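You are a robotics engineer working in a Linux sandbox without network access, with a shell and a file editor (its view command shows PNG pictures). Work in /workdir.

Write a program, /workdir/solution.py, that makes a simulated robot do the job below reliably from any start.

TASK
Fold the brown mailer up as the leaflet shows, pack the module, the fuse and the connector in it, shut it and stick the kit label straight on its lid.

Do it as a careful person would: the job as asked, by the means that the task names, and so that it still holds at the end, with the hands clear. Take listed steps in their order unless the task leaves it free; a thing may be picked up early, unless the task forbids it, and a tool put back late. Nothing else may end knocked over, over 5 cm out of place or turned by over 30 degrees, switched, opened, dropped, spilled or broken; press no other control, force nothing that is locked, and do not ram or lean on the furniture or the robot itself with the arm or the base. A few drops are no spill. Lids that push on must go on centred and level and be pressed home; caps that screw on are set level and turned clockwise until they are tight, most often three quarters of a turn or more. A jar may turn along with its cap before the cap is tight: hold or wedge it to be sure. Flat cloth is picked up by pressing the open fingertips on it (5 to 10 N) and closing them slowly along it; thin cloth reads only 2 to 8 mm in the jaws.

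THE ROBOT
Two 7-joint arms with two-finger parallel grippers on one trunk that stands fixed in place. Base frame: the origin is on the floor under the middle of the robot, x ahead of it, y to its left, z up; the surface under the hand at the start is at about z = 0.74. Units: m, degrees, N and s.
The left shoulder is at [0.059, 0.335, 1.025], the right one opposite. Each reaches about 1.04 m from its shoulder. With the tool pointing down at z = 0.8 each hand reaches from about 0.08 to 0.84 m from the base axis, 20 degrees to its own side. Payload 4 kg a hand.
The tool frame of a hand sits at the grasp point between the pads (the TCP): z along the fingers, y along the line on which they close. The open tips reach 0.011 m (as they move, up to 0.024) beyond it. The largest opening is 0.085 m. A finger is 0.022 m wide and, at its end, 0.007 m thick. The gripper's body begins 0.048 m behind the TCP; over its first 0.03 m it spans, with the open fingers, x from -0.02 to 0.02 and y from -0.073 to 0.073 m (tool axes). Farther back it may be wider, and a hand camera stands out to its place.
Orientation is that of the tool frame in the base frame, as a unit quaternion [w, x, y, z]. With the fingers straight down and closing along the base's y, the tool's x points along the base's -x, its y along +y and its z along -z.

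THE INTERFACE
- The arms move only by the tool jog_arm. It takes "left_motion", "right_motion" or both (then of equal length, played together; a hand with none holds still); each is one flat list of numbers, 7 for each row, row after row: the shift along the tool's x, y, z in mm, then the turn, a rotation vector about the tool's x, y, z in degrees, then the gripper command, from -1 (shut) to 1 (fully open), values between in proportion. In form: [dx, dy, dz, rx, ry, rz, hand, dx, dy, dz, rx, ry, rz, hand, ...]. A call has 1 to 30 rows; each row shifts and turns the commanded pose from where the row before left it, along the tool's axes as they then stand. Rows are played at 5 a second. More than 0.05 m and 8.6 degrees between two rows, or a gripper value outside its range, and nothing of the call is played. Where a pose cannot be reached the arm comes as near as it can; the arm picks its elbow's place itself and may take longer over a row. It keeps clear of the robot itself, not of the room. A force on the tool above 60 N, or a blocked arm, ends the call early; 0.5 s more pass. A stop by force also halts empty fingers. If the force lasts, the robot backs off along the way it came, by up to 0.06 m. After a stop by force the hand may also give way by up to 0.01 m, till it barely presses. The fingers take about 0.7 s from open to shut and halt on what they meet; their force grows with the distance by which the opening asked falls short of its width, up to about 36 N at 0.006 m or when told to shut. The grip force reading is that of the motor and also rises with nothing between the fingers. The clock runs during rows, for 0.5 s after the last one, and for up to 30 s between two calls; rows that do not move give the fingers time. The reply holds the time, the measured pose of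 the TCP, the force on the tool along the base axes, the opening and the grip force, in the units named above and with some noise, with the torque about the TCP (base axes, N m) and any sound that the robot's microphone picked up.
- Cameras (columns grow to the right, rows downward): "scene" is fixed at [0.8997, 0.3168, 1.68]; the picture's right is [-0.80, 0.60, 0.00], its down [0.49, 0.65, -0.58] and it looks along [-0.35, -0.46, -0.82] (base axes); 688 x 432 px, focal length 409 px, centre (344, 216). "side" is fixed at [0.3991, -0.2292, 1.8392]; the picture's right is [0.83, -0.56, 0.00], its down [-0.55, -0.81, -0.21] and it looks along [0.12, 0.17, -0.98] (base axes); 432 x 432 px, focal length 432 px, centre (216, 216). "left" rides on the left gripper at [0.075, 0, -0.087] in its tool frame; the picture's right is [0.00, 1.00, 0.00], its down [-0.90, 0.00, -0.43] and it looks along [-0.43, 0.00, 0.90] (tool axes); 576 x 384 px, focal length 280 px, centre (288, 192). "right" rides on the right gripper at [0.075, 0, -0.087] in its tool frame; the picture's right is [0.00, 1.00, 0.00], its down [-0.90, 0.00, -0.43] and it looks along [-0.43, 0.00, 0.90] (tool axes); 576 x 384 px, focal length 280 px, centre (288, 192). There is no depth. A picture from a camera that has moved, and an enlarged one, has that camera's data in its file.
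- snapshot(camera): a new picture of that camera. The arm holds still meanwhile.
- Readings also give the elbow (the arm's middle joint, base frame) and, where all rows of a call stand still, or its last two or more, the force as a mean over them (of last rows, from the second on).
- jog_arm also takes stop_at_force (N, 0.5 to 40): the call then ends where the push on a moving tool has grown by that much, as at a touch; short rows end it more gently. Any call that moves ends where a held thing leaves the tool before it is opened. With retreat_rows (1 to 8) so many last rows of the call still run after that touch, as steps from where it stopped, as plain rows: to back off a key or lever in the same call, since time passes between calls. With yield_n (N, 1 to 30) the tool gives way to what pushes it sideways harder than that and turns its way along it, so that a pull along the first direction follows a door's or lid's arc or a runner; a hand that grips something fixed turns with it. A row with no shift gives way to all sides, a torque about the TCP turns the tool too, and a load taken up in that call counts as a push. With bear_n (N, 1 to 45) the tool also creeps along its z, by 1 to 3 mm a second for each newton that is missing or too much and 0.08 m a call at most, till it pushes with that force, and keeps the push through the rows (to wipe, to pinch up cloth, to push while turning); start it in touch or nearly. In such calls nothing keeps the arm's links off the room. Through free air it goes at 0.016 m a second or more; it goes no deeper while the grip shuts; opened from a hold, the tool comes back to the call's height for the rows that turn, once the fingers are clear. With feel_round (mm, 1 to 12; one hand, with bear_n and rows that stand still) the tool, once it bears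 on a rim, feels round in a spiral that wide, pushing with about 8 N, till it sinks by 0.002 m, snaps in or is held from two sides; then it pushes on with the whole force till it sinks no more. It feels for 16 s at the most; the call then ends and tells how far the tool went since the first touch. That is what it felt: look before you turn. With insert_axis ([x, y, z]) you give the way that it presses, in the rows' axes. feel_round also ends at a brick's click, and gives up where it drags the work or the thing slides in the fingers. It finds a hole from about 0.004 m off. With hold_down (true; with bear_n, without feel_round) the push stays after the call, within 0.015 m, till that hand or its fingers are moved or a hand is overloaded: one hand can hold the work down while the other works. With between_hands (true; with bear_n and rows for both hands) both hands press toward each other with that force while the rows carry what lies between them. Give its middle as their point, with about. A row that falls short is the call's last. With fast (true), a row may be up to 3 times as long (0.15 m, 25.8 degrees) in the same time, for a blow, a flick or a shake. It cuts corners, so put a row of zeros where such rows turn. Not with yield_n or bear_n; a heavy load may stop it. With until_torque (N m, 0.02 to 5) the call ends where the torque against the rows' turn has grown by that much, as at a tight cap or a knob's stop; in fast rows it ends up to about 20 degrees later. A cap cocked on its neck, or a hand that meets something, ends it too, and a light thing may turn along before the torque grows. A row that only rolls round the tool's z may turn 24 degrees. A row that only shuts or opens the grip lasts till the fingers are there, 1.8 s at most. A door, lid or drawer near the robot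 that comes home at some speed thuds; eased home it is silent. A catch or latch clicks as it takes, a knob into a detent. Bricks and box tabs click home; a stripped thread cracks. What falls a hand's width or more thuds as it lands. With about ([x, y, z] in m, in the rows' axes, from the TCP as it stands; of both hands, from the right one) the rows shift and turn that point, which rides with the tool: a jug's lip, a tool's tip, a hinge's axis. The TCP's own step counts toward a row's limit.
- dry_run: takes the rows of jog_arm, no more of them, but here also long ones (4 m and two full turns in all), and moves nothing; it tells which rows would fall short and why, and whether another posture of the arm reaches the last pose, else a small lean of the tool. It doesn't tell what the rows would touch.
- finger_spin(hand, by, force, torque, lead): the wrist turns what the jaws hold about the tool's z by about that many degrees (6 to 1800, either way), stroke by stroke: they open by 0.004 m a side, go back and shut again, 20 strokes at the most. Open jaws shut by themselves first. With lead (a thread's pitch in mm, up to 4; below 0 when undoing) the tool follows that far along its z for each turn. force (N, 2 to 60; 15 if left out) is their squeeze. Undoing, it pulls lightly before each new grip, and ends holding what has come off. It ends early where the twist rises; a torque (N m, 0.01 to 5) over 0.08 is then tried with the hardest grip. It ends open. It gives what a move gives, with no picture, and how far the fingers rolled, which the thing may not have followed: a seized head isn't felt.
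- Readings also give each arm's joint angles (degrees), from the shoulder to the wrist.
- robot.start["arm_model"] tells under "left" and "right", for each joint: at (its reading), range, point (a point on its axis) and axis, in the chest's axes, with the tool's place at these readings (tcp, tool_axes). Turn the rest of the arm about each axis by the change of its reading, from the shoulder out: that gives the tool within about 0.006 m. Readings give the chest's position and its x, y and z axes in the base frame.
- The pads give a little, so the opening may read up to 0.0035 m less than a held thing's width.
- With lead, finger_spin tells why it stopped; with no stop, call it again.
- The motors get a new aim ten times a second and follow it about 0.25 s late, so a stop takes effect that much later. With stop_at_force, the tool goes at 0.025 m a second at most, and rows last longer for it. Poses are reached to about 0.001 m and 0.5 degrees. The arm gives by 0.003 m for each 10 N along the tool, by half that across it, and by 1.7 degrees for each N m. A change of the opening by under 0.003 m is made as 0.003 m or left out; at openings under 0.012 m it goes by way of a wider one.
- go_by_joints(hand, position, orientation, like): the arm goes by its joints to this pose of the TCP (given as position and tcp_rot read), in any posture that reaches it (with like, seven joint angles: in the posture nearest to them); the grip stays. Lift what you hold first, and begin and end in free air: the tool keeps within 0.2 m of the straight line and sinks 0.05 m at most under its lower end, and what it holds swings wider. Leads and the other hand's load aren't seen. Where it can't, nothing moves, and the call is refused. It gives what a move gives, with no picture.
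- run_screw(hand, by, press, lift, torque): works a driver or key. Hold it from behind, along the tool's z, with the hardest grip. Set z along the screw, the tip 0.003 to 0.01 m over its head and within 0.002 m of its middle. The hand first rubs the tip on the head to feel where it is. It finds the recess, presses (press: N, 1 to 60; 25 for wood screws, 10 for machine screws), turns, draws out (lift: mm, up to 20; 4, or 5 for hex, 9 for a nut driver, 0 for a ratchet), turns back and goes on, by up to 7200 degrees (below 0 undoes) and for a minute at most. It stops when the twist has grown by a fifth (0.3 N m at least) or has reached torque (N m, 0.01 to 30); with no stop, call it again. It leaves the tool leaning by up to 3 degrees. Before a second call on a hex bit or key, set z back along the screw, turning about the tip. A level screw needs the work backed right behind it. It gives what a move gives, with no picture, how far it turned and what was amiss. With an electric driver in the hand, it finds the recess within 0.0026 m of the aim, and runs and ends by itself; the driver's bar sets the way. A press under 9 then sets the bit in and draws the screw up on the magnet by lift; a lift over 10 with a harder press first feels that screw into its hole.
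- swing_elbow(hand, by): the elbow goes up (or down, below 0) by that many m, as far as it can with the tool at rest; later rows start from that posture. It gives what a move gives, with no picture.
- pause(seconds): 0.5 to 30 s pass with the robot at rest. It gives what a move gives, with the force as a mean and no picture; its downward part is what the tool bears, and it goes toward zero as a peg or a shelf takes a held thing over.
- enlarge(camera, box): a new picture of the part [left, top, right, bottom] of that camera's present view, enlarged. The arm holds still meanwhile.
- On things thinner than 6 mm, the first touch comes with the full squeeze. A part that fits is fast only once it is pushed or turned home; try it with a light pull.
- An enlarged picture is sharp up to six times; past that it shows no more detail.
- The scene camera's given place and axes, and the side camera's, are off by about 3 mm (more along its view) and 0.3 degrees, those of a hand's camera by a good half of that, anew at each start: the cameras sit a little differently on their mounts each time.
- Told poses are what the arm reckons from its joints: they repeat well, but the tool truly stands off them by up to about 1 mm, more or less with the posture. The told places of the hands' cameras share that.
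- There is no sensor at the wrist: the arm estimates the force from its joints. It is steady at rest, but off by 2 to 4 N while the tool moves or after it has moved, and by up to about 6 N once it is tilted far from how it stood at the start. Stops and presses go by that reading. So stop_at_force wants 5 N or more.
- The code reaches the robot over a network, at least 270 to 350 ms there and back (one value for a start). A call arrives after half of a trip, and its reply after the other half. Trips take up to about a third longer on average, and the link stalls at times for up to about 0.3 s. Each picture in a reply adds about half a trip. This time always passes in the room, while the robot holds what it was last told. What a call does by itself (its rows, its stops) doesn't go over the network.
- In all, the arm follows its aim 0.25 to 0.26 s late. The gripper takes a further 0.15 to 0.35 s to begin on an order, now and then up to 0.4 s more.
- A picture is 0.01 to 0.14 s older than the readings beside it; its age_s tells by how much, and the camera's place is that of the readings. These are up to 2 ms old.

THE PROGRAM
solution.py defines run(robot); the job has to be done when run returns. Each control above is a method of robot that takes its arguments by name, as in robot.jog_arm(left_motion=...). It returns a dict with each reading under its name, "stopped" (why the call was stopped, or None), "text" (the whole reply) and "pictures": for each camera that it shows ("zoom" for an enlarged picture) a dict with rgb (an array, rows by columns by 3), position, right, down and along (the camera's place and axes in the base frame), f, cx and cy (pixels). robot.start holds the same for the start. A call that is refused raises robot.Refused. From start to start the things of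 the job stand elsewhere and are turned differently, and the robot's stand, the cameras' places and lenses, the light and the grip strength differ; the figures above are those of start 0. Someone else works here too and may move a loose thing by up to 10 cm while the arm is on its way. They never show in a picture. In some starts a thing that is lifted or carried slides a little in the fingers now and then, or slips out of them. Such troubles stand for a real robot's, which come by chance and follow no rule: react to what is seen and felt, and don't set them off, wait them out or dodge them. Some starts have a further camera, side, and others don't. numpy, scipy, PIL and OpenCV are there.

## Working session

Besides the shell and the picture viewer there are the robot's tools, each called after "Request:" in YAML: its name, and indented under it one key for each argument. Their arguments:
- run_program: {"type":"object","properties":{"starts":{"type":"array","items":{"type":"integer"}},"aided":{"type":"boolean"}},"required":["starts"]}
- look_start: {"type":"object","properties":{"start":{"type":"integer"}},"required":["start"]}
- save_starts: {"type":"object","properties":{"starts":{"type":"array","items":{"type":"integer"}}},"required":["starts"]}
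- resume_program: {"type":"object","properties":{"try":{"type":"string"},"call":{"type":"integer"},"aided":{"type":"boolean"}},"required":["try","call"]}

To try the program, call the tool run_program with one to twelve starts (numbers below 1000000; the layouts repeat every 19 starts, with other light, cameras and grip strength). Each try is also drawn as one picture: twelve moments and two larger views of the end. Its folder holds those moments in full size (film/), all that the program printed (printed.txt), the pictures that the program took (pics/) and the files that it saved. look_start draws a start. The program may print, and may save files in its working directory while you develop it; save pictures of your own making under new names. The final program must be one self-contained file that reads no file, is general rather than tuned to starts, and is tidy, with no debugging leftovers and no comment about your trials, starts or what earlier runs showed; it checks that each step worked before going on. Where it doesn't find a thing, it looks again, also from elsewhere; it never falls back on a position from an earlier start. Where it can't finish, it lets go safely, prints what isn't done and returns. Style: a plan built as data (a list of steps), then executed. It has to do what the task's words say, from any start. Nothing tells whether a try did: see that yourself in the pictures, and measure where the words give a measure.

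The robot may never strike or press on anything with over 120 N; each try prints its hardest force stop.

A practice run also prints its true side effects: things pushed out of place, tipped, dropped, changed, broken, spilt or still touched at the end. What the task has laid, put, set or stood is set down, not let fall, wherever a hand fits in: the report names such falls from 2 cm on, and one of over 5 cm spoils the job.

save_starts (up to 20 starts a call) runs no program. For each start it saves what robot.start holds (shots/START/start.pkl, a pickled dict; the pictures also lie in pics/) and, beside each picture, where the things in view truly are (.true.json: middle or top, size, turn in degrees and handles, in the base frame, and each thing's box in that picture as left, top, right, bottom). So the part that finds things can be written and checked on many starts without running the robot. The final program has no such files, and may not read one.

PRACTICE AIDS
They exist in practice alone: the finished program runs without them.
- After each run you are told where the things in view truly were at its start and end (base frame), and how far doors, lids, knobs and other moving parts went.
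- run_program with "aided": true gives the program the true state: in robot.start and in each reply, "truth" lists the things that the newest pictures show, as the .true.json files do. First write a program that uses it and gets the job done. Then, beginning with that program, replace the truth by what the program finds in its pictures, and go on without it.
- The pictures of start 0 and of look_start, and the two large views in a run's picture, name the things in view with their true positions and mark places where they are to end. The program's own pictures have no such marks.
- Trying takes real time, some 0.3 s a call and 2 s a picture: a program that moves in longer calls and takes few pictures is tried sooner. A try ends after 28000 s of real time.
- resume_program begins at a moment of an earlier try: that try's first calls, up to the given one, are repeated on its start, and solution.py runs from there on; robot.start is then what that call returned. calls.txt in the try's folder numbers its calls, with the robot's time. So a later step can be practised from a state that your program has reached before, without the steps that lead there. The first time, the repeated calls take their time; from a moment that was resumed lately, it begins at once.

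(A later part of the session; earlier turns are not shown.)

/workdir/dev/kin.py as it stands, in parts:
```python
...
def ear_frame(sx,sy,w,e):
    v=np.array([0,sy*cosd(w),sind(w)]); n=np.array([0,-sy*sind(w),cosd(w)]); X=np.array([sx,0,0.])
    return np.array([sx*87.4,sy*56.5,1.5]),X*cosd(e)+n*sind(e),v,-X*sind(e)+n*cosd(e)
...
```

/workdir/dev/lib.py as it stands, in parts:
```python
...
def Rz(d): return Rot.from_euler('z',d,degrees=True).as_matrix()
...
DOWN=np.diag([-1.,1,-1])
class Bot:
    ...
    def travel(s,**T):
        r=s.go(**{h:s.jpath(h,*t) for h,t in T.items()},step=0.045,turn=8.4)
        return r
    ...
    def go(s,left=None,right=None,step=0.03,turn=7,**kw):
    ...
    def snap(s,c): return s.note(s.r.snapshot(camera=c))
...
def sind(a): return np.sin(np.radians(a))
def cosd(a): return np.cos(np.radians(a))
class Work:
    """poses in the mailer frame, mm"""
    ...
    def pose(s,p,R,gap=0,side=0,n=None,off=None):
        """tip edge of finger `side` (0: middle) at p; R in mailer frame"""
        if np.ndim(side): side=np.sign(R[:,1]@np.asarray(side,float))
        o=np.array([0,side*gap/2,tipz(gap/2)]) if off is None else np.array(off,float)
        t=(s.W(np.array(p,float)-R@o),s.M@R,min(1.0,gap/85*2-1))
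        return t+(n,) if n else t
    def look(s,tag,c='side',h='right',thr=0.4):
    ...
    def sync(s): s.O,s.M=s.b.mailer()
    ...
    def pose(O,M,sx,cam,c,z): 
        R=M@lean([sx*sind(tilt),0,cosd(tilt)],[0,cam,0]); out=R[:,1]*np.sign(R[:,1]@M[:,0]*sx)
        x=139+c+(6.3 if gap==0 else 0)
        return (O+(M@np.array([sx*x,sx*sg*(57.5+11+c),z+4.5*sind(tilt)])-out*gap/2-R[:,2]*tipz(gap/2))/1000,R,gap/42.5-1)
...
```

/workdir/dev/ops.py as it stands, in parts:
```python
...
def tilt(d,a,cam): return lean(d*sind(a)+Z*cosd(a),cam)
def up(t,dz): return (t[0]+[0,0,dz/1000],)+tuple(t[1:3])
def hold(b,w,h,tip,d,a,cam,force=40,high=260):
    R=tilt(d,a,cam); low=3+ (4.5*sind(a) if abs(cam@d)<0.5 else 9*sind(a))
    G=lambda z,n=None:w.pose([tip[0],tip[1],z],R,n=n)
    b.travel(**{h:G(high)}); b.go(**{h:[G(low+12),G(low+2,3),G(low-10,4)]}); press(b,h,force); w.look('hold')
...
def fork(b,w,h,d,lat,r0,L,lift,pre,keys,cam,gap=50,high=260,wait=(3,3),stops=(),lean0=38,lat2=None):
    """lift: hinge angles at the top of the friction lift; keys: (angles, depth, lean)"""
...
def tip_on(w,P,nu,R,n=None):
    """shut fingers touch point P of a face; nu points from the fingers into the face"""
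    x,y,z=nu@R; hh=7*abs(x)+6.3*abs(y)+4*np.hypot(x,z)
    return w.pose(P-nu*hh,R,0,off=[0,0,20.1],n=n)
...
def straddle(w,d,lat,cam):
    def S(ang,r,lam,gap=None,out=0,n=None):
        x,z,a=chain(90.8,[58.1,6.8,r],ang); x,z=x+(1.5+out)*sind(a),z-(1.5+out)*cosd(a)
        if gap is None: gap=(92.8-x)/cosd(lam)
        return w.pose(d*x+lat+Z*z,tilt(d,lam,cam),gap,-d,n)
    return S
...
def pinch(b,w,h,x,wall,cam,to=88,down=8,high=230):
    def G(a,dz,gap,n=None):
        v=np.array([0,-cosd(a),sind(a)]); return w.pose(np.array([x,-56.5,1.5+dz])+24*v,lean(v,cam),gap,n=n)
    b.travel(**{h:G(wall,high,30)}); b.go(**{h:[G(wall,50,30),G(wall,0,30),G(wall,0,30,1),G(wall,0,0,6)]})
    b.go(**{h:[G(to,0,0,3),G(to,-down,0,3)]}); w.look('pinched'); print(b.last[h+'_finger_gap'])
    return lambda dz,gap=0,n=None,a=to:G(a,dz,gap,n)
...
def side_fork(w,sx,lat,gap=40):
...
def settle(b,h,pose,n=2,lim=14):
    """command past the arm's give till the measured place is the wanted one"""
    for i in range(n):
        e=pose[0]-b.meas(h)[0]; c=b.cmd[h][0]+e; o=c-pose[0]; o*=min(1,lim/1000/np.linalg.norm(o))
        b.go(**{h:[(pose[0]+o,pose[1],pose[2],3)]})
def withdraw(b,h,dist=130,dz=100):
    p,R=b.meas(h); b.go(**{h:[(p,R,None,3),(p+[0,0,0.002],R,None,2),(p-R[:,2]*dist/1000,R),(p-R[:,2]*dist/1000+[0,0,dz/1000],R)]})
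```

```bash
cd /workdir; cat >> dev/ops.py <<'E'
def ear3(b,w,h,sx,sy,wall=88,top=155,a=42,r=20,first=True,wait=6,az=0,e0=-30):
    from kin import ear_frame
    R=Rz(-sx*az)@tilt(sx*X,45,-Y)
    def at(e,out=0):
        H,u,v,m=ear_frame(sx,sy,wall,e); return tip_on(w,H+a*u+r*v-(1.5+out)*m,m,R)
    o=lambda t,dx,dz=0:(t[0]+w.M@np.array([sx*dx,0,dz])/1000,)+t[1:]
    if first: b.travel(**{h:o(at(e0,10),60,220)})
    b.go(**{h:[o(at(e0,10),50,10),at(e0,10)]})
    for e0,e1 in((e0,45),(45,100),(100,top)):
        b.go(**{h:[at(e) for e in np.linspace(e0,e1,8)]}); w.look(f'ear {e1}')
    b.r.pause(seconds=wait)
    b.go(**{h:[at(e) for e in np.linspace(top,80,7)]+[o(at(80),60,10)]}); w.look('free')
def snd(b,h): print('   ',[(k,v) for k,v in b.last.items() if not k.startswith(('left','right','chest','time','text','pictures','truth','stopped'))], b.last[h+'_finger_gap'],b.last[h+'_finger_force'])
def side_op(b,w,h,o,H,sx,lat=-6,first=True):
    G,on,seg=side_fork(w,sx,lat); d=sx*X
    b.travel(**{h:G(225,70,45)})
    b.go(**{o:[H(0,n=2),H(32,n=4)]}); w.look('lifted')
    keys=[((5,3,3),22,45),((25,7,7),27,40),((45,4,4),30,30),((75,4,4),33,15),((88,6,6),33,12),((90,45,10),33,12),((90,80,12),33,12),((90,100,12),33,12)]
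    b.go(**{h:[G(222,5,45),on(*keys[0])+(4,)]}); w.look('under')
    b.go(**{o:[H(0,n=4),H(-10,n=2)]}); w.look('down'); w.sync()
    b.go(**{h:sum([seg(k0,k1) for k0,k1 in zip(keys[:4],keys[1:5])],[])}); w.look('up')
    for k0,k1 in zip(keys[4:],keys[5:]):
        b.go(**{h:seg(k0,k1)}); w.look(k1)
    b.r.pause(seconds=4)
    b.go(**{h:seg(keys[-1],((85,55,5),33,12))+seg(((85,55,5),33,12),((45,45,0),30,15))}); 
    b.go(**{h:[up(b.cmd[h]+(None,),60)]}); w.look('free')
def roll_op(b,w,h,sx,lat=-6):
    d=sx*X; S=straddle(w,d,lat*Y,-Y)
    b.go(**{h:[S((52,52,12),30,40,60,50),S((52,52,12),30,40,60,8)]}); w.look('before')
    b.go(**{h:[S((a,58,15),30,40,60) for a in np.arange(50,91,5)]}); w.look('up')
    K=np.array([(90,58,15,30,40),(90,90,20,28,30),(90,95,45,28,18),(90,95,65,28,8),(90,90,80,30,2)],float)
    for k0,k1 in zip(K,K[1:]):
        b.go(**{h:[S(k[:3],k[3],k[4],n=2) for k in np.linspace(k0,k1,4)[1:]]}); w.look(k1.tolist()); snd(b,h)
    b.go(**{h:[S((90,90,90),34,0,7,n=6)]}); snd(b,h); w.look('pinch'); b.snap(h)
    b.go(**{h:[w.pose([sx*87.4,lat,27],tilt(X,0,-Y),30,n=5),w.pose([sx*87.4,lat,130],tilt(X,0,-Y),30)]}); snd(b,h); w.look('free'); b.snap(h)
E
cat > solution.py <<'E'
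import sys; sys.path.insert(0,'/workdir/dev')
from ops import *
def run(robot):
    b=Bot(robot)
    w=Work(b); P=w.pose
    hold(b,w,'right',(60,13),X,30,-Y,50); w.sync()
    keys=[((15,),12,38),((45,),12,20),((90,),12,5),((110,),12,15),((137,),12,35)]
    K,seg,G=fork(b,w,'left',-Y,25*X,56.5,[57.1],(42,),[14,14,12,7],keys,-X,wait=(3,0.5),stops=(0.5,),lat2=-28*X,high=150)
    def S(a,n=None):
        x,z=56.5+45*cosd(a)+1.5*sind(a),1.5+45*sind(a)-1.5*cosd(a); return G(x,z,35,n)
    b.go(left=[S(a) for a in np.linspace(137,152,5)]); w.look(152); settle(b,'left',S(152)); w.look('settled')
    robot.pause(seconds=6); w.look('held')
    b.go(left=[S(a) for a in np.linspace(152,137,4)]+seg(K[4],K[3])+seg(K[3],np.array([75,12,10]))); 
    b.go(left=[up(b.cmd['left']+(None,),200)]); w.look('free')
    withdraw(b,'right',50,200); w.look('holder out'); w.sync()
    b.travel(left=(np.array([0.45,0.35,1.0]),DOWN@Rz(0),-1))
    H=pinch(b,w,'right',-55,89,-X,90,0)
    O,M=w.O,w.M; y0=np.degrees(np.arctan2(M[1,0],M[0,0])); d=(90-y0+180)%360-180; way=[]
    for t in np.linspace(0,1,max(5,int(abs(d)/5)))[1:]:
        w.O,w.M=O+(np.r_[0.43,0.0,0.74]-O)*t,Rz(y0+d*t); way.append(H(0.5))
    b.go(right=way+[H(-10,n=3)]); w.look('turned'); w.sync()
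    ear3(b,w,'left',1,1,88,az=20); ear3(b,w,'left',1,-1,90,first=False)
    H2=pinch(b,w,'left',55,90,X,90,10)
    b.go(right=[H(0,n=2),H(0,30,5),H(120,30)]); w.look('swapped'); w.sync()
    ear3(b,w,'right',-1,1,88,az=20); ear3(b,w,'right',-1,-1,90,first=False)
    side_op(b,w,'right','left',H2,-1)
    roll_op(b,w,'right',-1)
E
```

```text
(no output)
```

Request:
resume_program:
  try: "runs/051_start12"
  call: 48
  aided: true

```text
start 12: the program crashed; ended at 276 s after 78 calls; force stops 1, the hardest at 66 N; side effects: none; picture: runs/052_start12/film.png
truly, at the start (base frame, m): brown mailer middle [0.342, 0.019, 0.741], turned -81.0 degrees; module middle [0.39, 0.364, 0.749], turned -174.0 degrees; brown mailer inside top [0.346, 0.02, 0.743], turned -81.0 degrees; fuse middle [0.551, 0.325, 0.75], turned 159.0 degrees; connector middle [0.47, 0.302, 0.751], turned -73.0 degrees; kit label middle [0.293, -0.362, 0.815], turned -51.0 degrees; brown mailer right outer wall middle [0.361, -0.099, 0.741], turned to -0.0 degrees (shut 90.0, open 0.0); brown mailer right back ear middle [0.443, -0.078, 0.741], turned to 0.0 degrees (shut 90.0, open 0.0); brown mailer back wall middle [0.427, 0.033, 0.741], turned to -0.0 degrees (shut 90.0, open 0.0); brown mailer right wall top middle [0.366, -0.131, 0.741], turned to 0.0 degrees (shut 90.0, open 0.0); brown mailer right front ear middle [0.277, -0.105, 0.741], turned to -0.0 degrees (shut 90.0, open 0.0); brown mailer front wall middle [0.258, 0.006, 0.741], turned to 0.0 degrees (shut 90.0, open 0.0); brown mailer right inner wall middle [0.371, -0.162, 0.741], turned to 0.0 degrees (shut 90.0, open 0.0); masking tape middle [0.797, 0.385, 0.752], turned -82.0 degrees; brown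 mailer right lid wing middle [0.526, -0.053, 0.741], turned to 0.0 degrees (shut 90.0, open 0.0); brown mailer lid middle [0.509, 0.046, 0.741], turned to -0.0 degrees (shut 90.0, open 0.0)
truly, at the end (base frame, m): brown mailer middle [0.399, 0.044, 0.742], turned -155.0 degrees; module middle [0.39, 0.364, 0.749], turned -174.0 degrees; brown mailer inside top [0.401, 0.041, 0.743], turned -155.0 degrees; fuse middle [0.551, 0.325, 0.75], turned 159.0 degrees; connector middle [0.47, 0.302, 0.751], turned -73.0 degrees; kit label middle [0.293, -0.362, 0.815], turned -51.0 degrees; brown mailer front wall middle [0.364, 0.122, 0.742], turned to -0.0 degrees (shut 90.0, open 0.0); brown mailer left lid wing middle [0.524, 0.014, 0.853], turned to 1.5 degrees (shut 90.0, open 0.0); brown mailer left front ear middle [0.466, 0.168, 0.742], turned to 0.3 degrees (shut 90.0, open 0.0); brown mailer left outer wall middle [0.508, 0.094, 0.742], turned to 0.2 degrees (shut 90.0, open 0.0); brown mailer tuck flap middle [0.439, -0.043, 0.931], turned to 1.0 degrees (shut 90.0, open 0.0); brown mailer back wall middle [0.425, -0.013, 0.77], turned to 77.5 degrees (shut 90.0, open 0.0); brown mailer lid middle [0.432, -0.028, 0.852], turned to 1.0 degrees (shut 90.0, open 0.0); brown mailer right front ear middle [0.262, 0.074, 0.742], turned to 0.3 degrees (shut 90.0, open 0.0); brown mailer left wall top middle [0.538, 0.108, 0.742], turned to -0.0 degrees (shut 90.0, open 0.0); brown mailer left back ear middle [0.529, 0.029, 0.767], turned to -12.2 degrees (shut 90.0, open 0.0)
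truly, parts that move: brown mailer right outer wall turns from 90 (shut) to 0 (open) degrees: -0 at the start, -0 to 0.2 on the way, 0.1 at the end; brown mailer right back ear turns from 90 (shut) to 0 (open) degrees: 0 at the start, -29.8 to 0.1 on the way, -6.5 at the end; brown mailer back wall turns from 90 (shut) to 0 (open) degrees: -0 at the start, -0 to 147.8 on the way, 77.5 at the end; brown mailer right wall top turns from 90 (shut) to 0 (open) degrees: 0 at the start, -0.1 to 0.1 on the way, -0.1 at the end; brown mailer right front ear turns from 90 (shut) to 0 (open) degrees: -0 at the start, -0 to 0.3 on the way, 0.3 at the end; brown mailer front wall turns from 90 (shut) to 0 (open) degrees: 0 at the start, 0 to 0.1 on the way, -0 at the end; brown mailer right inner wall turns from 90 (shut) to 0 (open) degrees: 0 at the start, -0.1 to 0 on the way, -0.1 at the end; brown mailer right lid wing turns from 90 (shut) to 0 (open) degrees: 0 at the start, -0.7 to 1.4 on the way, -0.6 at the end
ched as far as the arm can row 1 (row 1: joint 4 at its end (1 is at the shoulder); short by 0.023 m and 0.0 degrees)
ear 45 r:F[-2,1,8]e[-2,0,4] LwW=1 at=(422,29,157,1)
SHORT left hand out of reach, approached as far as the arm can row 1 (row 1: joint 4 at its end (1 is at the shoulder); short by 0.024 m and 0.0 degrees)
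ear 100
SHORT left hand out of reach, approached as far as the arm can row 1 (row 1: joint 4 at its end (1 is at the shoulder); short by 0.026 m and 0.0 degrees)
ear 155
SHORT left hand out of reach, approached as far as the arm can row 1 (row 1: joint 4 at its end (1 is at the shoulder); short by 0.026 m and 0.0 degrees)
free
SHORT left hand out of reach, approached as far as the arm can row 1 (row 1: joint 4 at its end (1 is at the shoulder); short by 0.027 m and 2.0 degrees)
SHORT left hand out of reach, approached as far as the arm can row 1 (row 1: joint 4 at its end (1 is at the shoulder); short by 0.027 m and 2.0 degrees)
ear 45 LBE=-14
SHORT left hand out of reach, approached as far as the arm can row 1 (row 1: joint 4 at its end (1 is at the shoulder); short by 0.026 m and 2.0 degrees)
ear 100 at=(421,29,157,1)
SHORT left hand out of reach, approached as far as the arm can row 1 (row 1: joint 4 at its end (1 is at the shoulder); short by 0.024 m and 2.0 degrees)
ear 155
SHORT left hand out of reach, approached as far as the arm can row 1 (row 1: joint 4 at its end (1 is at the shoulder); short by 0.023 m and 2.0 degrees)
free
pinched at=(419,29,158,0)
0.0
swapped r:F[-1,0,2]e[0,0,0] LwW=2 BW=78 LBE=-12 at=(399,44,-155,0)
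Traceback (most recent call last):
  File "solution.py", line 25, in run
    ear3(b,w,'right',-1,1,88,az=20); ear3(b,w,'right',-1,-1,90,first=False)
    ~~~~^^^^^^^^^^^^^^^^^^^^^^^^^^^
  File "/workdir/dev/ops.py", line 211, in ear3
    if first: b.travel(**{h:o(at(e0,10),60,220)})
              ~~~~~~~~^^^^^^^^^^^^^^^^^^^^^^^^^^^
  File "/workdir/dev/lib.py", line 38, in travel
    r=s.go(**{h:s.jpath(h,*t) for h,t in T.items()},step=0.045,turn=8.4)
                ~~~~~~~^^^^^^
  File "/workdir/dev/lib.py", line 34, in jpath
    if q1 is None: raise RuntimeError(f'no posture {h} {p}')
                   ^^^^^^^^^^^^^^^^^^^^^^^^^^^^^^^^^^^^^^^^^
RuntimeError: no posture right [0.6067 0.0383 0.9943]
```

```bash
cd /workdir; tail -3 runs/051_start12/calls.txt
```

```text
55 120.6 s snapshot
56 124.3 s jog_arm
57 127.5 s jog_arm
```

Request:
resume_program:
  try: "runs/051_start12"
  call: 57
  aided: true

```text
start 12: the program ran to its end; ended at 414 s after 133 calls; force stops 0; side effects: bx box front is still touched; picture: runs/053_start12/film.png
truly, at the start (base frame, m): brown mailer middle [0.342, 0.019, 0.741], turned -81.0 degrees; module middle [0.39, 0.364, 0.749], turned -174.0 degrees; brown mailer inside top [0.346, 0.02, 0.743], turned -81.0 degrees; fuse middle [0.551, 0.325, 0.75], turned 159.0 degrees; connector middle [0.47, 0.302, 0.751], turned -73.0 degrees; kit label middle [0.293, -0.362, 0.815], turned -51.0 degrees; brown mailer right outer wall middle [0.361, -0.099, 0.741], turned to -0.0 degrees (shut 90.0, open 0.0); brown mailer right back ear middle [0.443, -0.078, 0.741], turned to 0.0 degrees (shut 90.0, open 0.0); brown mailer back wall middle [0.427, 0.033, 0.741], turned to -0.0 degrees (shut 90.0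, open 0.0); brown mailer right wall top middle [0.366, -0.131, 0.741], turned to 0.0 degrees (shut 90.0, open 0.0); brown mailer right front ear middle [0.277, -0.105, 0.741], turned to -0.0 degrees (shut 90.0, open 0.0); brown mailer front wall middle [0.258, 0.006, 0.741], turned to 0.0 degrees (shut 90.0, open 0.0); brown mailer right inner wall middle [0.371, -0.162, 0.741], turned to 0.0 degrees (shut 90.0, open 0.0); masking tape middle [0.797, 0.385, 0.752], turned -82.0 degrees; brown mailer right lid wing middle [0.526, -0.053, 0.741], turned to 0.0 degrees (shut 90.0, open 0.0); brown mailer lid middle [0.509, 0.046, 0.741], turned to -0.0 degrees (shut 90.0, open 0.0)
truly, at the end (base frame, m): brown mailer middle [0.433, 0.001, 0.742], turned 90.0 degrees; module middle [0.39, 0.364, 0.749], turned -174.0 degrees; brown mailer inside top [0.429, 0.001, 0.743], turned 90.0 degrees; fuse middle [0.551, 0.325, 0.75], turned 159.0 degrees; connector middle [0.47, 0.302, 0.751], turned -73.0 degrees; kit label middle [0.293, -0.362, 0.815], turned -51.0 degrees; brown mailer right front ear middle [0.464, 0.088, 0.769], turned to 90.1 degrees (shut 90.0, open 0.0); brown mailer front wall middle [0.489, 0.001, 0.77], turned to 90.4 degrees (shut 90.0, open 0.0); brown mailer left lid wing middle [0.364, -0.1, 0.855], turned to 0.4 degrees (shut 90.0, open 0.0); brown mailer left inner wall middle [0.433, -0.1, 0.81], turned to 35.2 degrees (shut 90.0, open 0.0); brown mailer right back ear middle [0.399, 0.088, 0.771], turned to 90.2 degrees (shut 90.0, open 0.0); brown mailer right outer wall middle [0.433, 0.121, 0.742], turned to 0.1 degrees (shut 90.0, open 0.0); brown mailer left wall top middle [0.433, -0.125, 0.791], turned to 57.6 degrees (shut 90.0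, open 0.0); brown mailer lid middle [0.364, 0.0, 0.854], turned to -4.2 degrees (shut 90.0, open 0.0); brown mailer right wall top middle [0.432, 0.153, 0.742], turned to 0.0 degrees (shut 90.0, open 0.0); brown mailer tuck flap middle [0.353, 0.0, 0.933], turned to 1.0 degrees (shut 90.0, open 0.0)
truly, parts that move: brown mailer right outer wall turns from 90 (shut) to 0 (open) degrees: -0 at the start, -0 to 0.7 on the way, 0.1 at the end; brown mailer right back ear turns from 90 (shut) to 0 (open) degrees: 0 at the start, -43.3 to 154.5 on the way, 90.2 at the end; brown mailer back wall turns from 90 (shut) to 0 (open) degrees: -0 at the start, -0 to 150.5 on the way, 85.9 at the end; brown mailer right wall top turns from 90 (shut) to 0 (open) degrees: 0 at the start, 0 to 0.1 on the way, 0 at the end; brown mailer right front ear turns from 90 (shut) to 0 (open) degrees: -0 at the start, -55 to 152.9 on the way, 90.1 at the end; brown mailer front wall turns from 90 (shut) to 0 (open) degrees: 0 at the start, 0 to 153.8 on the way, 90.4 at the end; brown mailer right inner wall turns from 90 (shut) to 0 (open) degrees: 0 at the start, 0 to 0 on the way, -0 at the end; brown mailer right lid wing turns from 90 (shut) to 0 (open) degrees: 0 at the start, -0.9 to 0 on the way, -0.3 at the end
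:F[0,-3,1]e[0,-2,0] r:F[8,8,40]e[-3,0,20] FW=13
[45,12,20] l:F[0,-5,-2]e[0,-3,-1] FW=41 at=(419,82,-178,0)
[90,12,5] l:F[0,-5,1]e[1,-2,1] FW=86
[110,12,15] FW=104
[137,12,35] FW=133 ROW=0 RFE=0
152 l:F[1,-10,8]e[0,-5,3] FW=142 RFE=-16 LFE=-16
settled FW=149 RFE=-36 LFE=-36
held FW=154 RFE=-55 LFE=-55 at=(419,82,-179,0)
free l:F[0,0,0]e[0,-1,0] RFE=-28 FW=91 at=(420,82,-179,0)
holder out r:F[-1,2,0]e[0,2,-1] LFE=-28
pinched FW=89 BW=85 LBE=-22 L=-4 at=(419,82,-179,1)
0.003
turned r:F[-3,3,19]e[-1,-1,8] FW=90 BW=84 at=(430,1,90,0)
ear 45 r:F[-2,1,16]e[0,-2,7] RBE=42 RwW=0 at=(432,1,90,0)
ear 100 RBE=98 BW=88
ear 155 RBE=154 BW=82
free RBE=90
ear 45 RFE=45 BW=80
ear 100 l:F[3,-1,0]e[1,0,0] RFE=97
ear 155 RFE=153
free l:F[0,0,1]e[1,0,0] r:F[-2,-1,11]e[0,-3,6] RFE=90 at=(433,2,90,0)
pinched l:F[4,2,16]e[1,-1,9] at=(432,1,91,0)
0.0033
swapped r:F[0,-1,0]e[-1,-1,-2] at=(431,1,90,0)
ear 45 r:F[-3,-1,1]e[-1,-1,-1] LBE=43 FW=91 at=(433,1,90,0)
ear 100 LBE=98 FW=90 BW=88
ear 155 r:F[-2,-4,0]e[-1,-1,0] LBE=153 BW=82
free LBE=90 at=(432,1,90,0)
ear 45 LFE=45 BW=81
ear 100 LFE=100
ear 155 r:F[-2,-1,0]e[-1,0,-1] LFE=154
free LFE=92
lifted l:F[1,-1,1]e[1,0,0] FW=73 at=(434,2,90,17)
under r:F[-6,-2,4]e[-1,-1,0] LOW=2 at=(434,3,90,17)
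down l:F[3,5,17]e[1,0,8] LIW=2 LWT=3 FW=90 LOW=6 at=(431,2,90,0)
up r:F[-2,-3,0]e[0,0,0] LIW=4 LWT=5 LOW=89
((90,45,10),33,12) r:F[-4,-1,3]e[-1,-1,0] LIW=12 LWT=40 LOW=90 LBE=91 at=(432,2,90,0)
((90,80,12),33,12) r:F[-4,-2,7]e[-1,0,2] LIW=28 LWT=66 BW=82
((90,100,12),33,12) LIW=33 LWT=84 LBE=90 BW=83
free r:F[-1,-1,1]e[-1,0,0] LIW=14 LWT=51 BW=84 LOW=51 at=(432,1,90,0)
before
up LWT=65 LIW=16 LOW=84
[90.0,90.0,20.0,28.0,30.0] LWT=88 LOW=90 LIW=22 LFE=91
    [('hardest press of base, trunk or arm so far', '37 N')] 0.0396 0.6
[90.0,95.0,45.0,28.0,18.0] LWT=96 LIW=41 BW=86
    [('hardest press of base, trunk or arm so far', '37 N')] 0.0285 1.8
STOP row 6 (right hand): the held thing left the tool;
[90.0,95.0,65.0,28.0,8.0] l:F[3,2,14]e[0,-1,7] r:F[-2,-4,-2]e[0,0,-1] LWT=98 LOW=89 LIW=57 LFE=90 LBE=89
    [('hardest press of base, trunk or arm so far', '37 N')] 0.0215 2.9
[90.0,90.0,80.0,30.0,2.0] r:F[-2,0,2]e[1,0,1] LIW=62
    [('hardest press of base, trunk or arm so far', '37 N')] 0.0189 8.1
    [('hardest press of base, trunk or arm so far', '37 N')] 0.0189 21.5
pinch r:F[-2,1,10]e[1,0,6] LIW=63
    [('hardest press of base, trunk or arm so far', '37 N')] 0.0296 0.1
free l:F[0,2,13]e[-1,-1,7] r:F[-1,-1,1]e[0,0,1] LIW=35 LWT=58 at=(433,1,90,0)
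```

```bash
cd /workdir; tail -22 runs/053_start12/calls.txt; cat > solution.py <<'E'
import sys; sys.path.insert(0,'/workdir/dev')
from ops import *
def run(robot):
    b=Bot(robot)
    w=Work(b); P=w.pose; w.look('start'); h='right'; sx=-1; lat=-6
    d=sx*X; S=straddle(w,d,lat*Y,-Y)
    K=np.array([(90,95,45,28,18),(90,90,62,27,8),(90,82,85,24,2)],float)
    for k0,k1 in zip(K,K[1:]):
        b.go(**{h:[S(k[:3],k[3],k[4],n=2) for k in np.linspace(k0,k1,4)[1:]]}); w.look(k1.tolist()); snd(b,h)
    b.go(**{h:[S((90,80,100),21,0,7,n=6)]}); snd(b,h); w.look('pinch'); b.snap(h)
    for i in range(4):
        b.go(**{h:[up(b.cmd[h]+(None,),-4)+(2,)]}); snd(b,h); w.look(i)
    b.go(**{h:[w.pose([sx*87.4,lat,27],tilt(X,0,-Y),30,n=5),w.pose([sx*87.4,lat,130],tilt(X,0,-Y),30)]}); snd(b,h); w.look('free'); b.snap(h)
E
```

```text
169 384.7 s jog_arm
170 386.1 s jog_arm
171 386.5 s snapshot
172 389.5 s jog_arm
173 389.8 s snapshot
174 393.4 s jog_arm
175 393.6 s snapshot
176 396.0 s jog_arm
177 396.3 s snapshot
178 398.9 s jog_arm
179 399.3 s snapshot
180 402.2 s jog_arm
181 403.2 s jog_arm
182 403.6 s snapshot
183 405.8 s jog_arm
184 406.1 s snapshot
185 408.3 s jog_arm
186 408.6 s snapshot
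187 409.2 s snapshot
188 412.9 s jog_arm
189 413.2 s snapshot
190 413.7 s snapshot
```

Request:
resume_program:
  try: "runs/053_start12"
  call: 178
  aided: true

```text
start 12: the program ran to its end; ended at 421 s after 20 calls; force stops 0; side effects: bx box front is still touched; picture: runs/054_start12/film.png
truly, at the start (base frame, m): brown mailer middle [0.342, 0.019, 0.741], turned -81.0 degrees; module middle [0.39, 0.364, 0.749], turned -174.0 degrees; brown mailer inside top [0.346, 0.02, 0.743], turned -81.0 degrees; fuse middle [0.551, 0.325, 0.75], turned 159.0 degrees; connector middle [0.47, 0.302, 0.751], turned -73.0 degrees; kit label middle [0.293, -0.362, 0.815], turned -51.0 degrees; brown mailer right outer wall middle [0.361, -0.099, 0.741], turned to -0.0 degrees (shut 90.0, open 0.0); brown mailer right back ear middle [0.443, -0.078, 0.741], turned to 0.0 degrees (shut 90.0, open 0.0); brown mailer back wall middle [0.427, 0.033, 0.741], turned to -0.0 degrees (shut 90.0, open 0.0); brown mailer right wall top middle [0.366, -0.131, 0.741], turned to 0.0 degrees (shut 90.0, open 0.0); brown mailer right front ear middle [0.277, -0.105, 0.741], turned to -0.0 degrees (shut 90.0, open 0.0); brown mailer front wall middle [0.258, 0.006, 0.741], turned to 0.0 degrees (shut 90.0, open 0.0); brown mailer right inner wall middle [0.371, -0.162, 0.741], turned to 0.0 degrees (shut 90.0, open 0.0); masking tape middle [0.797, 0.385, 0.752], turned -82.0 degrees; brown mailer right lid wing middle [0.526, -0.053, 0.741], turned to 0.0 degrees (shut 90.0, open 0.0); brown mailer lid middle [0.509, 0.046, 0.741], turned to -0.0 degrees (shut 90.0, open 0.0)
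truly, at the end (base frame, m): brown mailer middle [0.433, 0.0, 0.742], turned 90.0 degrees; module middle [0.39, 0.364, 0.749], turned -174.0 degrees; brown mailer inside top [0.429, 0.0, 0.743], turned 90.0 degrees; fuse middle [0.551, 0.325, 0.75], turned 159.0 degrees; connector middle [0.47, 0.302, 0.751], turned -73.0 degrees; kit label middle [0.293, -0.362, 0.815], turned -51.0 degrees; brown mailer right front ear middle [0.464, 0.088, 0.769], turned to 90.1 degrees (shut 90.0, open 0.0); brown mailer front wall middle [0.49, 0.0, 0.77], turned to 90.1 degrees (shut 90.0, open 0.0); brown mailer left lid wing middle [0.365, -0.101, 0.855], turned to 0.4 degrees (shut 90.0, open 0.0); brown mailer left inner wall middle [0.434, -0.101, 0.81], turned to 36.6 degrees (shut 90.0, open 0.0); brown mailer right back ear middle [0.399, 0.087, 0.771], turned to 90.2 degrees (shut 90.0, open 0.0); brown mailer right outer wall middle [0.433, 0.12, 0.742], turned to 0.6 degrees (shut 90.0, open 0.0); brown mailer left wall top middle [0.434, -0.125, 0.791], turned to 57.5 degrees (shut 90.0, open 0.0); brown mailer lid middle [0.365, 0.0, 0.854], turned to -4.2 degrees (shut 90.0, open 0.0); brown mailer right wall top middle [0.433, 0.152, 0.742], turned to 0.0 degrees (shut 90.0, open 0.0); brown mailer tuck flap middle [0.354, 0.0, 0.933], turned to 1.0 degrees (shut 90.0, open 0.0)
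truly, parts that move: brown mailer right outer wall turns from 90 (shut) to 0 (open) degrees: -0 at the start, -0 to 0.7 on the way, 0.6 at the end; brown mailer right back ear turns from 90 (shut) to 0 (open) degrees: 0 at the start, -22.3 to 154.5 on the way, 90.2 at the end; brown mailer back wall turns from 90 (shut) to 0 (open) degrees: -0 at the start, -0 to 89 on the way, 86 at the end; brown mailer right wall top turns from 90 (shut) to 0 (open) degrees: 0 at the start, 0 to 0.1 on the way, 0 at the end; brown mailer right front ear turns from 90 (shut) to 0 (open) degrees: -0 at the start, -55 to 152.9 on the way, 90.1 at the end; brown mailer front wall turns from 90 (shut) to 0 (open) degrees: 0 at the start, 0 to 153.8 on the way, 90.1 at the end; brown mailer right inner wall turns from 90 (shut) to 0 (open) degrees: 0 at the start, 0 to 0 on the way, -0 at the end; brown mailer right lid wing turns from 90 (shut) to 0 (open) degrees: 0 at the start, -0.9 to 0 on the way, -0.3 at the end
start l:F[1,4,16]e[0,-1,7] r:F[-2,-2,3]e[0,-1,0] LWT=96 LOW=90 LIW=41 LFE=91 RFE=90 LBE=90 FW=90 RBE=90 BW=86 at=(432,1,90,0)
STOP row 6 (right hand): the held thing left the tool;
[90.0,90.0,62.0,27.0,8.0] LWT=97 LIW=48 LOW=89 LFE=90 LBE=89
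    [('hardest press of base, trunk or arm so far', '37 N')] 0.0241 1.1
[90.0,82.0,85.0,24.0,2.0] r:F[0,-2,-1]e[0,0,-1] LWT=98 LIW=62
    [('hardest press of base, trunk or arm so far', '37 N')] 0.017 5.0
    [('hardest press of base, trunk or arm so far', '37 N')] 0.017 18.5
pinch LWT=97 LIW=63 ROW=1 at=(433,1,90,1)
    [('hardest press of base, trunk or arm so far', '37 N')] 0.017 18.2
0 r:F[0,-3,2]e[1,0,1] LIW=64 at=(433,1,90,0)
    [('hardest press of base, trunk or arm so far', '37 N')] 0.017 18.0
1 r:F[-1,-1,11]e[1,0,4]
    [('hardest press of base, trunk or arm so far', '37 N')] 0.017 18.2
2 l:F[1,2,13]e[-1,-2,7] r:F[-3,1,20]e[1,0,8]
    [('hardest press of base, trunk or arm so far', '37 N')] 0.017 18.2
3 r:F[-4,3,28]e[1,0,12]
    [('hardest press of base, trunk or arm so far', '37 N')] 0.03 0.0
free r:F[-1,-1,1]e[0,0,0] LIW=37 LWT=58 L=-4 TF=1 LFE=89 at=(433,0,90,0)
```

```bash
cd /workdir; cat > solution.py <<'E'
import sys; sys.path.insert(0,'/workdir/dev')
from ops import *
def run(robot):
    b=Bot(robot)
    w=Work(b); P=w.pose; w.look('start'); h='right'; sx=-1; lat=-6
    d=sx*X; S=straddle(w,d,lat*Y,-Y)
    K=np.array([(90,95,45,28,18),(90,95,45,48,10),(90,92,62,48,3),(90,85,80,47,0)],float)
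    for k0,k1 in zip(K,K[1:]):
        b.go(**{h:[S(k[:3],k[3],k[4],n=2) for k in np.linspace(k0,k1,4)[1:]]}); w.look(k1.tolist()); snd(b,h)
    b.go(**{h:[S((90,82,98),46,0,0,n=1)[:2]+(7/42.5-1,1)]}) if 0 else None
    b.go(**{h:[w.pose([sx*87.4,lat,13],tilt(X,0,-Y),6,n=6)]}); snd(b,h); w.look('pinch'); b.snap(h)
    for i in range(2):
        b.go(**{h:[up(b.cmd[h]+(None,),-4)+(2,)]}); snd(b,h); w.look(i)
    b.go(**{h:[w.pose([sx*87.4,lat,13],tilt(X,0,-Y),30,n=5),w.pose([sx*87.4,lat,130],tilt(X,0,-Y),30)]}); snd(b,h); w.look('free'); b.snap(h)
E
```

```text
(no output)
```

Request:
resume_program:
  try: "runs/053_start12"
  call: 178
  aided: true

```text
start 12: the program ran to its end; ended at 419 s after 17 calls; force stops 0; side effects: bx box front is still touched; picture: runs/055_start12/film.png
truly, at the start (base frame, m): brown mailer middle [0.342, 0.019, 0.741], turned -81.0 degrees; module middle [0.39, 0.364, 0.749], turned -174.0 degrees; brown mailer inside top [0.346, 0.02, 0.743], turned -81.0 degrees; fuse middle [0.551, 0.325, 0.75], turned 159.0 degrees; connector middle [0.47, 0.302, 0.751], turned -73.0 degrees; kit label middle [0.293, -0.362, 0.815], turned -51.0 degrees; brown mailer right outer wall middle [0.361, -0.099, 0.741], turned to -0.0 degrees (shut 90.0, open 0.0); brown mailer right back ear middle [0.443, -0.078, 0.741], turned to 0.0 degrees (shut 90.0, open 0.0); brown mailer back wall middle [0.427, 0.033, 0.741], turned to -0.0 degrees (shut 90.0, open 0.0); brown mailer right wall top middle [0.366, -0.131, 0.741], turned to 0.0 degrees (shut 90.0, open 0.0); brown mailer right front ear middle [0.277, -0.105, 0.741], turned to -0.0 degrees (shut 90.0, open 0.0); brown mailer front wall middle [0.258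, 0.006, 0.741], turned to 0.0 degrees (shut 90.0, open 0.0); brown mailer right inner wall middle [0.371, -0.162, 0.741], turned to 0.0 degrees (shut 90.0, open 0.0); masking tape middle [0.797, 0.385, 0.752], turned -82.0 degrees; brown mailer right lid wing middle [0.526, -0.053, 0.741], turned to 0.0 degrees (shut 90.0, open 0.0); brown mailer lid middle [0.509, 0.046, 0.741], turned to -0.0 degrees (shut 90.0, open 0.0)
truly, at the end (base frame, m): brown mailer middle [0.433, 0.0, 0.742], turned 90.0 degrees; module middle [0.39, 0.364, 0.749], turned -174.0 degrees; brown mailer inside top [0.429, 0.0, 0.743], turned 90.0 degrees; fuse middle [0.551, 0.325, 0.75], turned 159.0 degrees; connector middle [0.47, 0.302, 0.751], turned -73.0 degrees; kit label middle [0.293, -0.362, 0.815], turned -51.0 degrees; brown mailer right front ear middle [0.464, 0.088, 0.769], turned to 90.1 degrees (shut 90.0, open 0.0); brown mailer front wall middle [0.489, 0.0, 0.77], turned to 90.1 degrees (shut 90.0, open 0.0); brown mailer left lid wing middle [0.368, -0.1, 0.855], turned to 0.4 degrees (shut 90.0, open 0.0); brown mailer left wall top middle [0.433, -0.087, 0.8], turned to 81.4 degrees (shut 90.0, open 0.0); brown mailer right back ear middle [0.4, 0.088, 0.77], turned to 90.2 degrees (shut 90.0, open 0.0); brown mailer right outer wall middle [0.433, 0.12, 0.742], turned to 0.1 degrees (shut 90.0, open 0.0); brown mailer lid middle [0.368, 0.0, 0.854], turned to -4.2 degrees (shut 90.0, open 0.0); brown mailer left inner wall middle [0.433, -0.083, 0.772], turned to 97.9 degrees (shut 90.0, open 0.0); brown mailer right wall top middle [0.433, 0.153, 0.742], turned to 0.0 degrees (shut 90.0, open 0.0); brown mailer left outer wall middle [0.433, -0.091, 0.771],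 turned to 89.6 degrees (shut 90.0, open 0.0)
truly, parts that move: brown mailer right outer wall turns from 90 (shut) to 0 (open) degrees: -0 at the start, -0 to 0.1 on the way, 0.1 at the end; brown mailer right back ear turns from 90 (shut) to 0 (open) degrees: 0 at the start, 0 to 90.2 on the way, 90.2 at the end; brown mailer back wall turns from 90 (shut) to 0 (open) degrees: -0 at the start, -0 to 87.8 on the way, 87.8 at the end; brown mailer right wall top turns from 90 (shut) to 0 (open) degrees: 0 at the start, 0 to 0 on the way, 0 at the end; brown mailer right front ear turns from 90 (shut) to 0 (open) degrees: -0 at the start, -0 to 90.1 on the way, 90.1 at the end; brown mailer front wall turns from 90 (shut) to 0 (open) degrees: 0 at the start, 0 to 90.1 on the way, 90.1 at the end; brown mailer right inner wall turns from 90 (shut) to 0 (open) degrees: 0 at the start, 0 to 0 on the way, 0 at the end; brown mailer right lid wing turns from 90 (shut) to 0 (open) degrees: 0 at the start, 0 to 0 on the way, 0 at the end
start l:F[1,4,16]e[0,-1,7] r:F[-2,-2,3]e[0,-1,0] LWT=96 LOW=90 LIW=41 LFE=91 RFE=90 FW=90 RBE=90 BW=86 at=(432,1,90,0)
[90.0,95.0,45.0,48.0,10.0] r:F[0,-2,0]e[0,0,-1] LOW=89 LWT=98
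    [('hardest press of base, trunk or arm so far', '37 N')] 0.0422 0.3
[90.0,92.0,62.0,48.0,3.0] LIW=55
    [('hardest press of base, trunk or arm so far', '37 N')] 0.0303 1.3
[90.0,85.0,80.0,47.0,0.0] LIW=63 LFE=90
    [('hardest press of base, trunk or arm so far', '37 N')] 0.0248 9.1
    [('hardest press of base, trunk or arm so far', '37 N')] 0.0137 14.4
pinch l:F[-1,2,13]e[-1,-1,7] r:F[-1,-1,8]e[0,-1,2] LIW=104 LOW=90 LWT=71 at=(433,0,90,0)
    [('heard', 'click, click'), ('hardest press of base, trunk or arm so far', '37 N')] 0.0096 9.9
0 r:F[-4,0,12]e[-1,-1,4] LIW=99 LWT=81 BW=88
    [('hardest press of base, trunk or arm so far', '37 N')] 0.0092 10.1
1
    [('hardest press of base, trunk or arm so far', '37 N')] 0.0296 0.0
free r:F[0,-1,0]e[-1,0,-1] L=-4 LIW=98
```

```bash
cd /workdir; tail -2 runs/055_start12/calls.txt; cat >> dev/ops.py <<'E'
def snd(b,h): print('   ',b.last.get('heard',''), b.last[h+'_finger_gap'],b.last[h+'_finger_force'])
def roll_op(b,w,h,sx,lat=-6):
    d=sx*X; S=straddle(w,d,lat*Y,-Y)
    b.go(**{h:[S((52,52,12),30,40,60,50),S((52,52,12),30,40,60,8)]}); w.look('before')
    b.go(**{h:[S((a,58,15),30,40,60) for a in np.arange(50,91,5)]}); w.look('up')
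    K=np.array([(90,58,15,30,40),(90,90,20,32,30),(90,95,45,44,12),(90,92,62,48,3),(90,85,80,47,0)],float)
    for k0,k1 in zip(K,K[1:]):
        b.go(**{h:[S(k[:3],k[3],k[4],n=2) for k in np.linspace(k0,k1,4)[1:]]}); w.look(k1.tolist()); snd(b,h)
    T=lambda z,gap,n=None:w.pose([sx*87.4,lat,z],tilt(X,0,-Y),gap,n=n)
    b.go(**{h:[T(13,6,6)]}); snd(b,h); w.look('pinch')
    b.go(**{h:[T(6,6,4)]}); snd(b,h); w.look('down')
    b.go(**{h:[T(10,30,5),T(90,30)]}); snd(b,h); w.look('free'); b.snap(h)
def press_top(b,w,h,sx,lat=-6):
    T=lambda z,n=None:w.pose([sx*85.5,lat,z],tilt(X,0,-Y),0,n=n)
    b.go(**{h:[T(90,5),T(66),T(56,4)]}); snd(b,h); w.look('top')
    b.go(**{h:[T(48,4)]}); snd(b,h); w.look('top')
    b.go(**{h:[T(66,3),T(120)]}); w.look('free')
E
cat > solution.py <<'E'
import sys; sys.path.insert(0,'/workdir/dev')
from ops import *
def run(robot):
    b=Bot(robot)
    w=Work(b); P=w.pose; w.look('start')
    press_top(b,w,'right',-1)
    H=pinch(b,w,'right',-55,90,-X,90,10,high=130)
    b.go(left=[up(b.cmd['left']+(None,),9)+(2,),up(b.cmd['left']+(30/42.5-1,),9)+(5,),up(b.cmd['left']+(30/42.5-1,),130)]); w.look('swapped'); w.sync()
    side_op(b,w,'left','right',H,1)
    roll_op(b,w,'left',1)
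    press_top(b,w,'left',1)
    b.go(right=[H(0,n=2),H(0,30,5),H(200,30)],left=[up(b.cmd['left']+(None,),100)]); w.look('done'); b.snap('left'); b.snap('scene')
E
```

```text
194 418.2 s snapshot
195 418.8 s snapshot
```

Request:
resume_program:
  try: "runs/055_start12"
  call: 194
  aided: true

```text
start 12: the program ran to its end; ended at 521 s after 61 calls; force stops 0; side effects: none; picture: runs/056_start12/film.png
truly, at the start (base frame, m): brown mailer middle [0.342, 0.019, 0.741], turned -81.0 degrees; module middle [0.39, 0.364, 0.749], turned -174.0 degrees; brown mailer inside top [0.346, 0.02, 0.743], turned -81.0 degrees; fuse middle [0.551, 0.325, 0.75], turned 159.0 degrees; connector middle [0.47, 0.302, 0.751], turned -73.0 degrees; kit label middle [0.293, -0.362, 0.815], turned -51.0 degrees; brown mailer right outer wall middle [0.361, -0.099, 0.741], turned to -0.0 degrees (shut 90.0, open 0.0); brown mailer right back ear middle [0.443, -0.078, 0.741], turned to 0.0 degrees (shut 90.0, open 0.0); brown mailer back wall middle [0.427, 0.033, 0.741], turned to -0.0 degrees (shut 90.0, open 0.0); brown mailer right wall top middle [0.366, -0.131, 0.741], turned to 0.0 degrees (shut 90.0, open 0.0); brown mailer right front ear middle [0.277, -0.105, 0.741], turned to -0.0 degrees (shut 90.0, open 0.0); brown mailer front wall middle [0.258, 0.006, 0.741], turned to 0.0 degrees (shut 90.0, open 0.0); brown mailer right inner wall middle [0.371, -0.162, 0.741], turned to 0.0 degrees (shut 90.0, open 0.0); masking tape middle [0.797, 0.385, 0.752], turned -82.0 degrees; brown mailer right lid wing middle [0.526, -0.053, 0.741], turned to 0.0 degrees (shut 90.0, open 0.0); brown mailer lid middle [0.509, 0.046, 0.741], turned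 to -0.0 degrees (shut 90.0, open 0.0)
truly, at the end (base frame, m): brown mailer middle [0.436, 0.001, 0.741], turned 90.0 degrees; module middle [0.39, 0.364, 0.749], turned -174.0 degrees; brown mailer inside top [0.432, 0.001, 0.743], turned 90.0 degrees; fuse middle [0.551, 0.325, 0.75], turned 159.0 degrees; connector middle [0.47, 0.302, 0.751], turned -73.0 degrees; kit label middle [0.293, -0.362, 0.815], turned -51.0 degrees; brown mailer tuck flap middle [0.364, 0.001, 0.934], turned to 0.9 degrees (shut 90.0, open 0.0); brown mailer right lid wing middle [0.372, 0.102, 0.855], turned to -0.2 degrees (shut 90.0, open 0.0); brown mailer lid middle [0.372, 0.001, 0.854], turned to -4.1 degrees (shut 90.0, open 0.0); brown mailer right wall top middle [0.436, 0.089, 0.801], turned to 71.2 degrees (shut 90.0, open 0.0); brown mailer left lid wing middle [0.372, -0.1, 0.855], turned to 0.3 degrees (shut 90.0, open 0.0); brown mailer left wall top middle [0.436, -0.087, 0.799], turned to 93.4 degrees (shut 90.0, open 0.0); brown mailer right inner wall middle [0.436, 0.083, 0.773], turned to 102.9 degrees (shut 90.0, open 0.0); brown mailer right outer wall middle [0.436, 0.092, 0.771], turned to 89.4 degrees (shut 90.0, open 0.0); brown mailer right front ear middle [0.467, 0.089, 0.769], turned to 89.5 degrees (shut 90.0, open 0.0); brown mailer front wall middle [0.492, 0.001, 0.77], turned to 90.4 degrees (shut 90.0, open 0.0)
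truly, parts that move: brown mailer right outer wall turns from 90 (shut) to 0 (open) degrees: -0 at the start, -1.2 to 90.4 on the way, 89.4 at the end; brown mailer right back ear turns from 90 (shut) to 0 (open) degrees: 0 at the start, 0 to 90.2 on the way, 89.5 at the end; brown mailer back wall turns from 90 (shut) to 0 (open) degrees: -0 at the start, -0 to 88.3 on the way, 88.3 at the end; brown mailer right wall top turns from 90 (shut) to 0 (open) degrees: 0 at the start, 0 to 99.3 on the way, 71.2 at the end; brown mailer right front ear turns from 90 (shut) to 0 (open) degrees: -0 at the start, -0 to 90.1 on the way, 89.5 at the end; brown mailer front wall turns from 90 (shut) to 0 (open) degrees: 0 at the start, 0 to 90.4 on the way, 90.4 at the end; brown mailer right inner wall turns from 90 (shut) to 0 (open) degrees: 0 at the start, 0 to 104.6 on the way, 102.9 at the end; brown mailer right lid wing turns from 90 (shut) to 0 (open) degrees: 0 at the start, -0.2 to 0 on the way, -0.2 at the end
start l:F[-1,2,13]e[-1,-1,6] r:F[0,-1,0]e[-1,0,-2] RFE=90 FW=90 LWT=81 RBE=90 L=-4 LIW=98 LOW=90 at=(433,0,90,0)
     0.0 11.6
top r:F[-1,0,14]e[1,-1,5] LWT=83 LIW=96 LFE=90
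     0.0 11.9
top r:F[-2,4,27]e[1,-1,12] LWT=94 LIW=86
free r:F[-1,-1,1]e[-1,0,-1]
pinched r:F[-3,3,15]e[0,0,7] BW=88
0.003
swapped l:F[0,0,1]e[1,0,0] TF=1 at=(434,1,90,0)
lifted r:F[0,-1,0]e[0,0,-2]
under ROW=-1
down l:F[3,-1,-1]e[1,0,0] r:F[-4,1,17]e[0,-1,7] RIW=3 RWT=3 ROW=6 at=(435,1,90,0)
up RIW=4 RWT=5 ROW=88
((90,45,10),33,12) l:F[2,1,4]e[1,0,1] RIW=12 RWT=36 ROW=90
((90,80,12),33,12) RIW=10 RWT=78
((90,100,12),33,12) RIW=11 RWT=99
free l:F[1,0,0]e[1,0,0] r:F[-2,0,14]e[0,-2,7] RIW=2 RWT=57 ROW=52 at=(436,2,90,0)
before
up RWT=71 ROW=87 RFE=89
[90.0,90.0,20.0,32.0,30.0] l:F[1,-2,3]e[1,0,0] RWT=98 ROW=90 RIW=7 RFE=90
     0.0462 0.8
[90.0,95.0,45.0,44.0,12.0] RIW=39 RWT=99
     0.0396 1.2
[90.0,92.0,62.0,48.0,3.0] RIW=53
     0.0318 0.9
[90.0,85.0,80.0,47.0,0.0] l:F[-4,1,0]e[-1,-1,0] RIW=62 ROW=89 RWT=98 RBE=89
     0.0248 6.4
     0.0166 17.1
pinch l:F[-3,1,8]e[-1,-1,3] r:F[1,-1,14]e[2,-2,6] RIW=94 RWT=76 at=(436,3,90,0)
     0.0155 15.0
down l:F[-1,4,21]e[0,-1,10] RIW=98 RWT=74 RBE=90
     0.0303 0.0
free l:F[0,1,1]e[1,0,-1] RWT=70 RIW=105 ROW=90
     0.0 17.6
top l:F[2,2,15]e[1,0,6] RWT=71 RIW=104
     0.0 17.8
top l:F[3,5,32]e[0,0,14] RWT=72 RIW=103
free l:F[-1,0,1]e[1,0,-1] RWT=71 LBE=90
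done r:F[-1,-1,0]e[-1,0,-1] LWT=93 ROW=89 at=(436,1,90,0)
```

```bash
cd /workdir; tail -24 runs/056_start12/calls.txt; cat >> dev/ops.py <<'E'
def seat(b,w,h,sx,lat=-6):
    T=lambda z,gap,n=None:w.pose([sx*87.4,lat,z],tilt(X,0,-Y),gap,n=n,off=[0,0,24])
    for i in range(4):
        b.go(**{h:[T(7,26,4),T(7,0,1)]+[T(z,0,1) for z in (8,9,10,11,12,12)]}); snd(b,h); w.look('pinch')
        if b.last[h+'_finger_gap']<0.011: break
    b.go(**{h:[T(0,0,6)]}); snd(b,h); w.look('down')
    b.go(**{h:[T(8,0,2),T(8,30,5),T(90,30)]}); snd(b,h); w.look('free'); b.snap(h)
E
cat > solution.py <<'E'
import sys; sys.path.insert(0,'/workdir/dev')
from ops import *
def run(robot):
    b=Bot(robot)
    w=Work(b); P=w.pose; w.look('start')
    seat(b,w,'left',1)
    press_top(b,w,'left',1)
    b.go(right=[up(b.cmd['right']+(None,),9)+(2,),up(b.cmd['right']+(30/42.5-1,),9)+(5,),up(b.cmd['right']+(30/42.5-1,),220)],left=[up(b.cmd['left']+(None,),100)]); w.look('done'); b.snap('left'); b.snap('scene')
E
```

```text
232 490.5 s snapshot
233 492.7 s jog_arm
234 493.0 s snapshot
235 495.2 s jog_arm
236 495.6 s snapshot
237 497.8 s jog_arm
238 498.1 s snapshot
239 500.9 s jog_arm
240 501.2 s snapshot
241 503.1 s jog_arm
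242 503.4 s snapshot
243 507.0 s jog_arm
244 507.4 s snapshot
245 507.8 s snapshot
246 511.3 s jog_arm
247 511.7 s snapshot
248 513.4 s jog_arm
249 513.7 s snapshot
250 515.7 s jog_arm
251 516.0 s snapshot
252 519.8 s jog_arm
253 520.1 s snapshot
254 520.6 s snapshot
255 521.1 s snapshot
```

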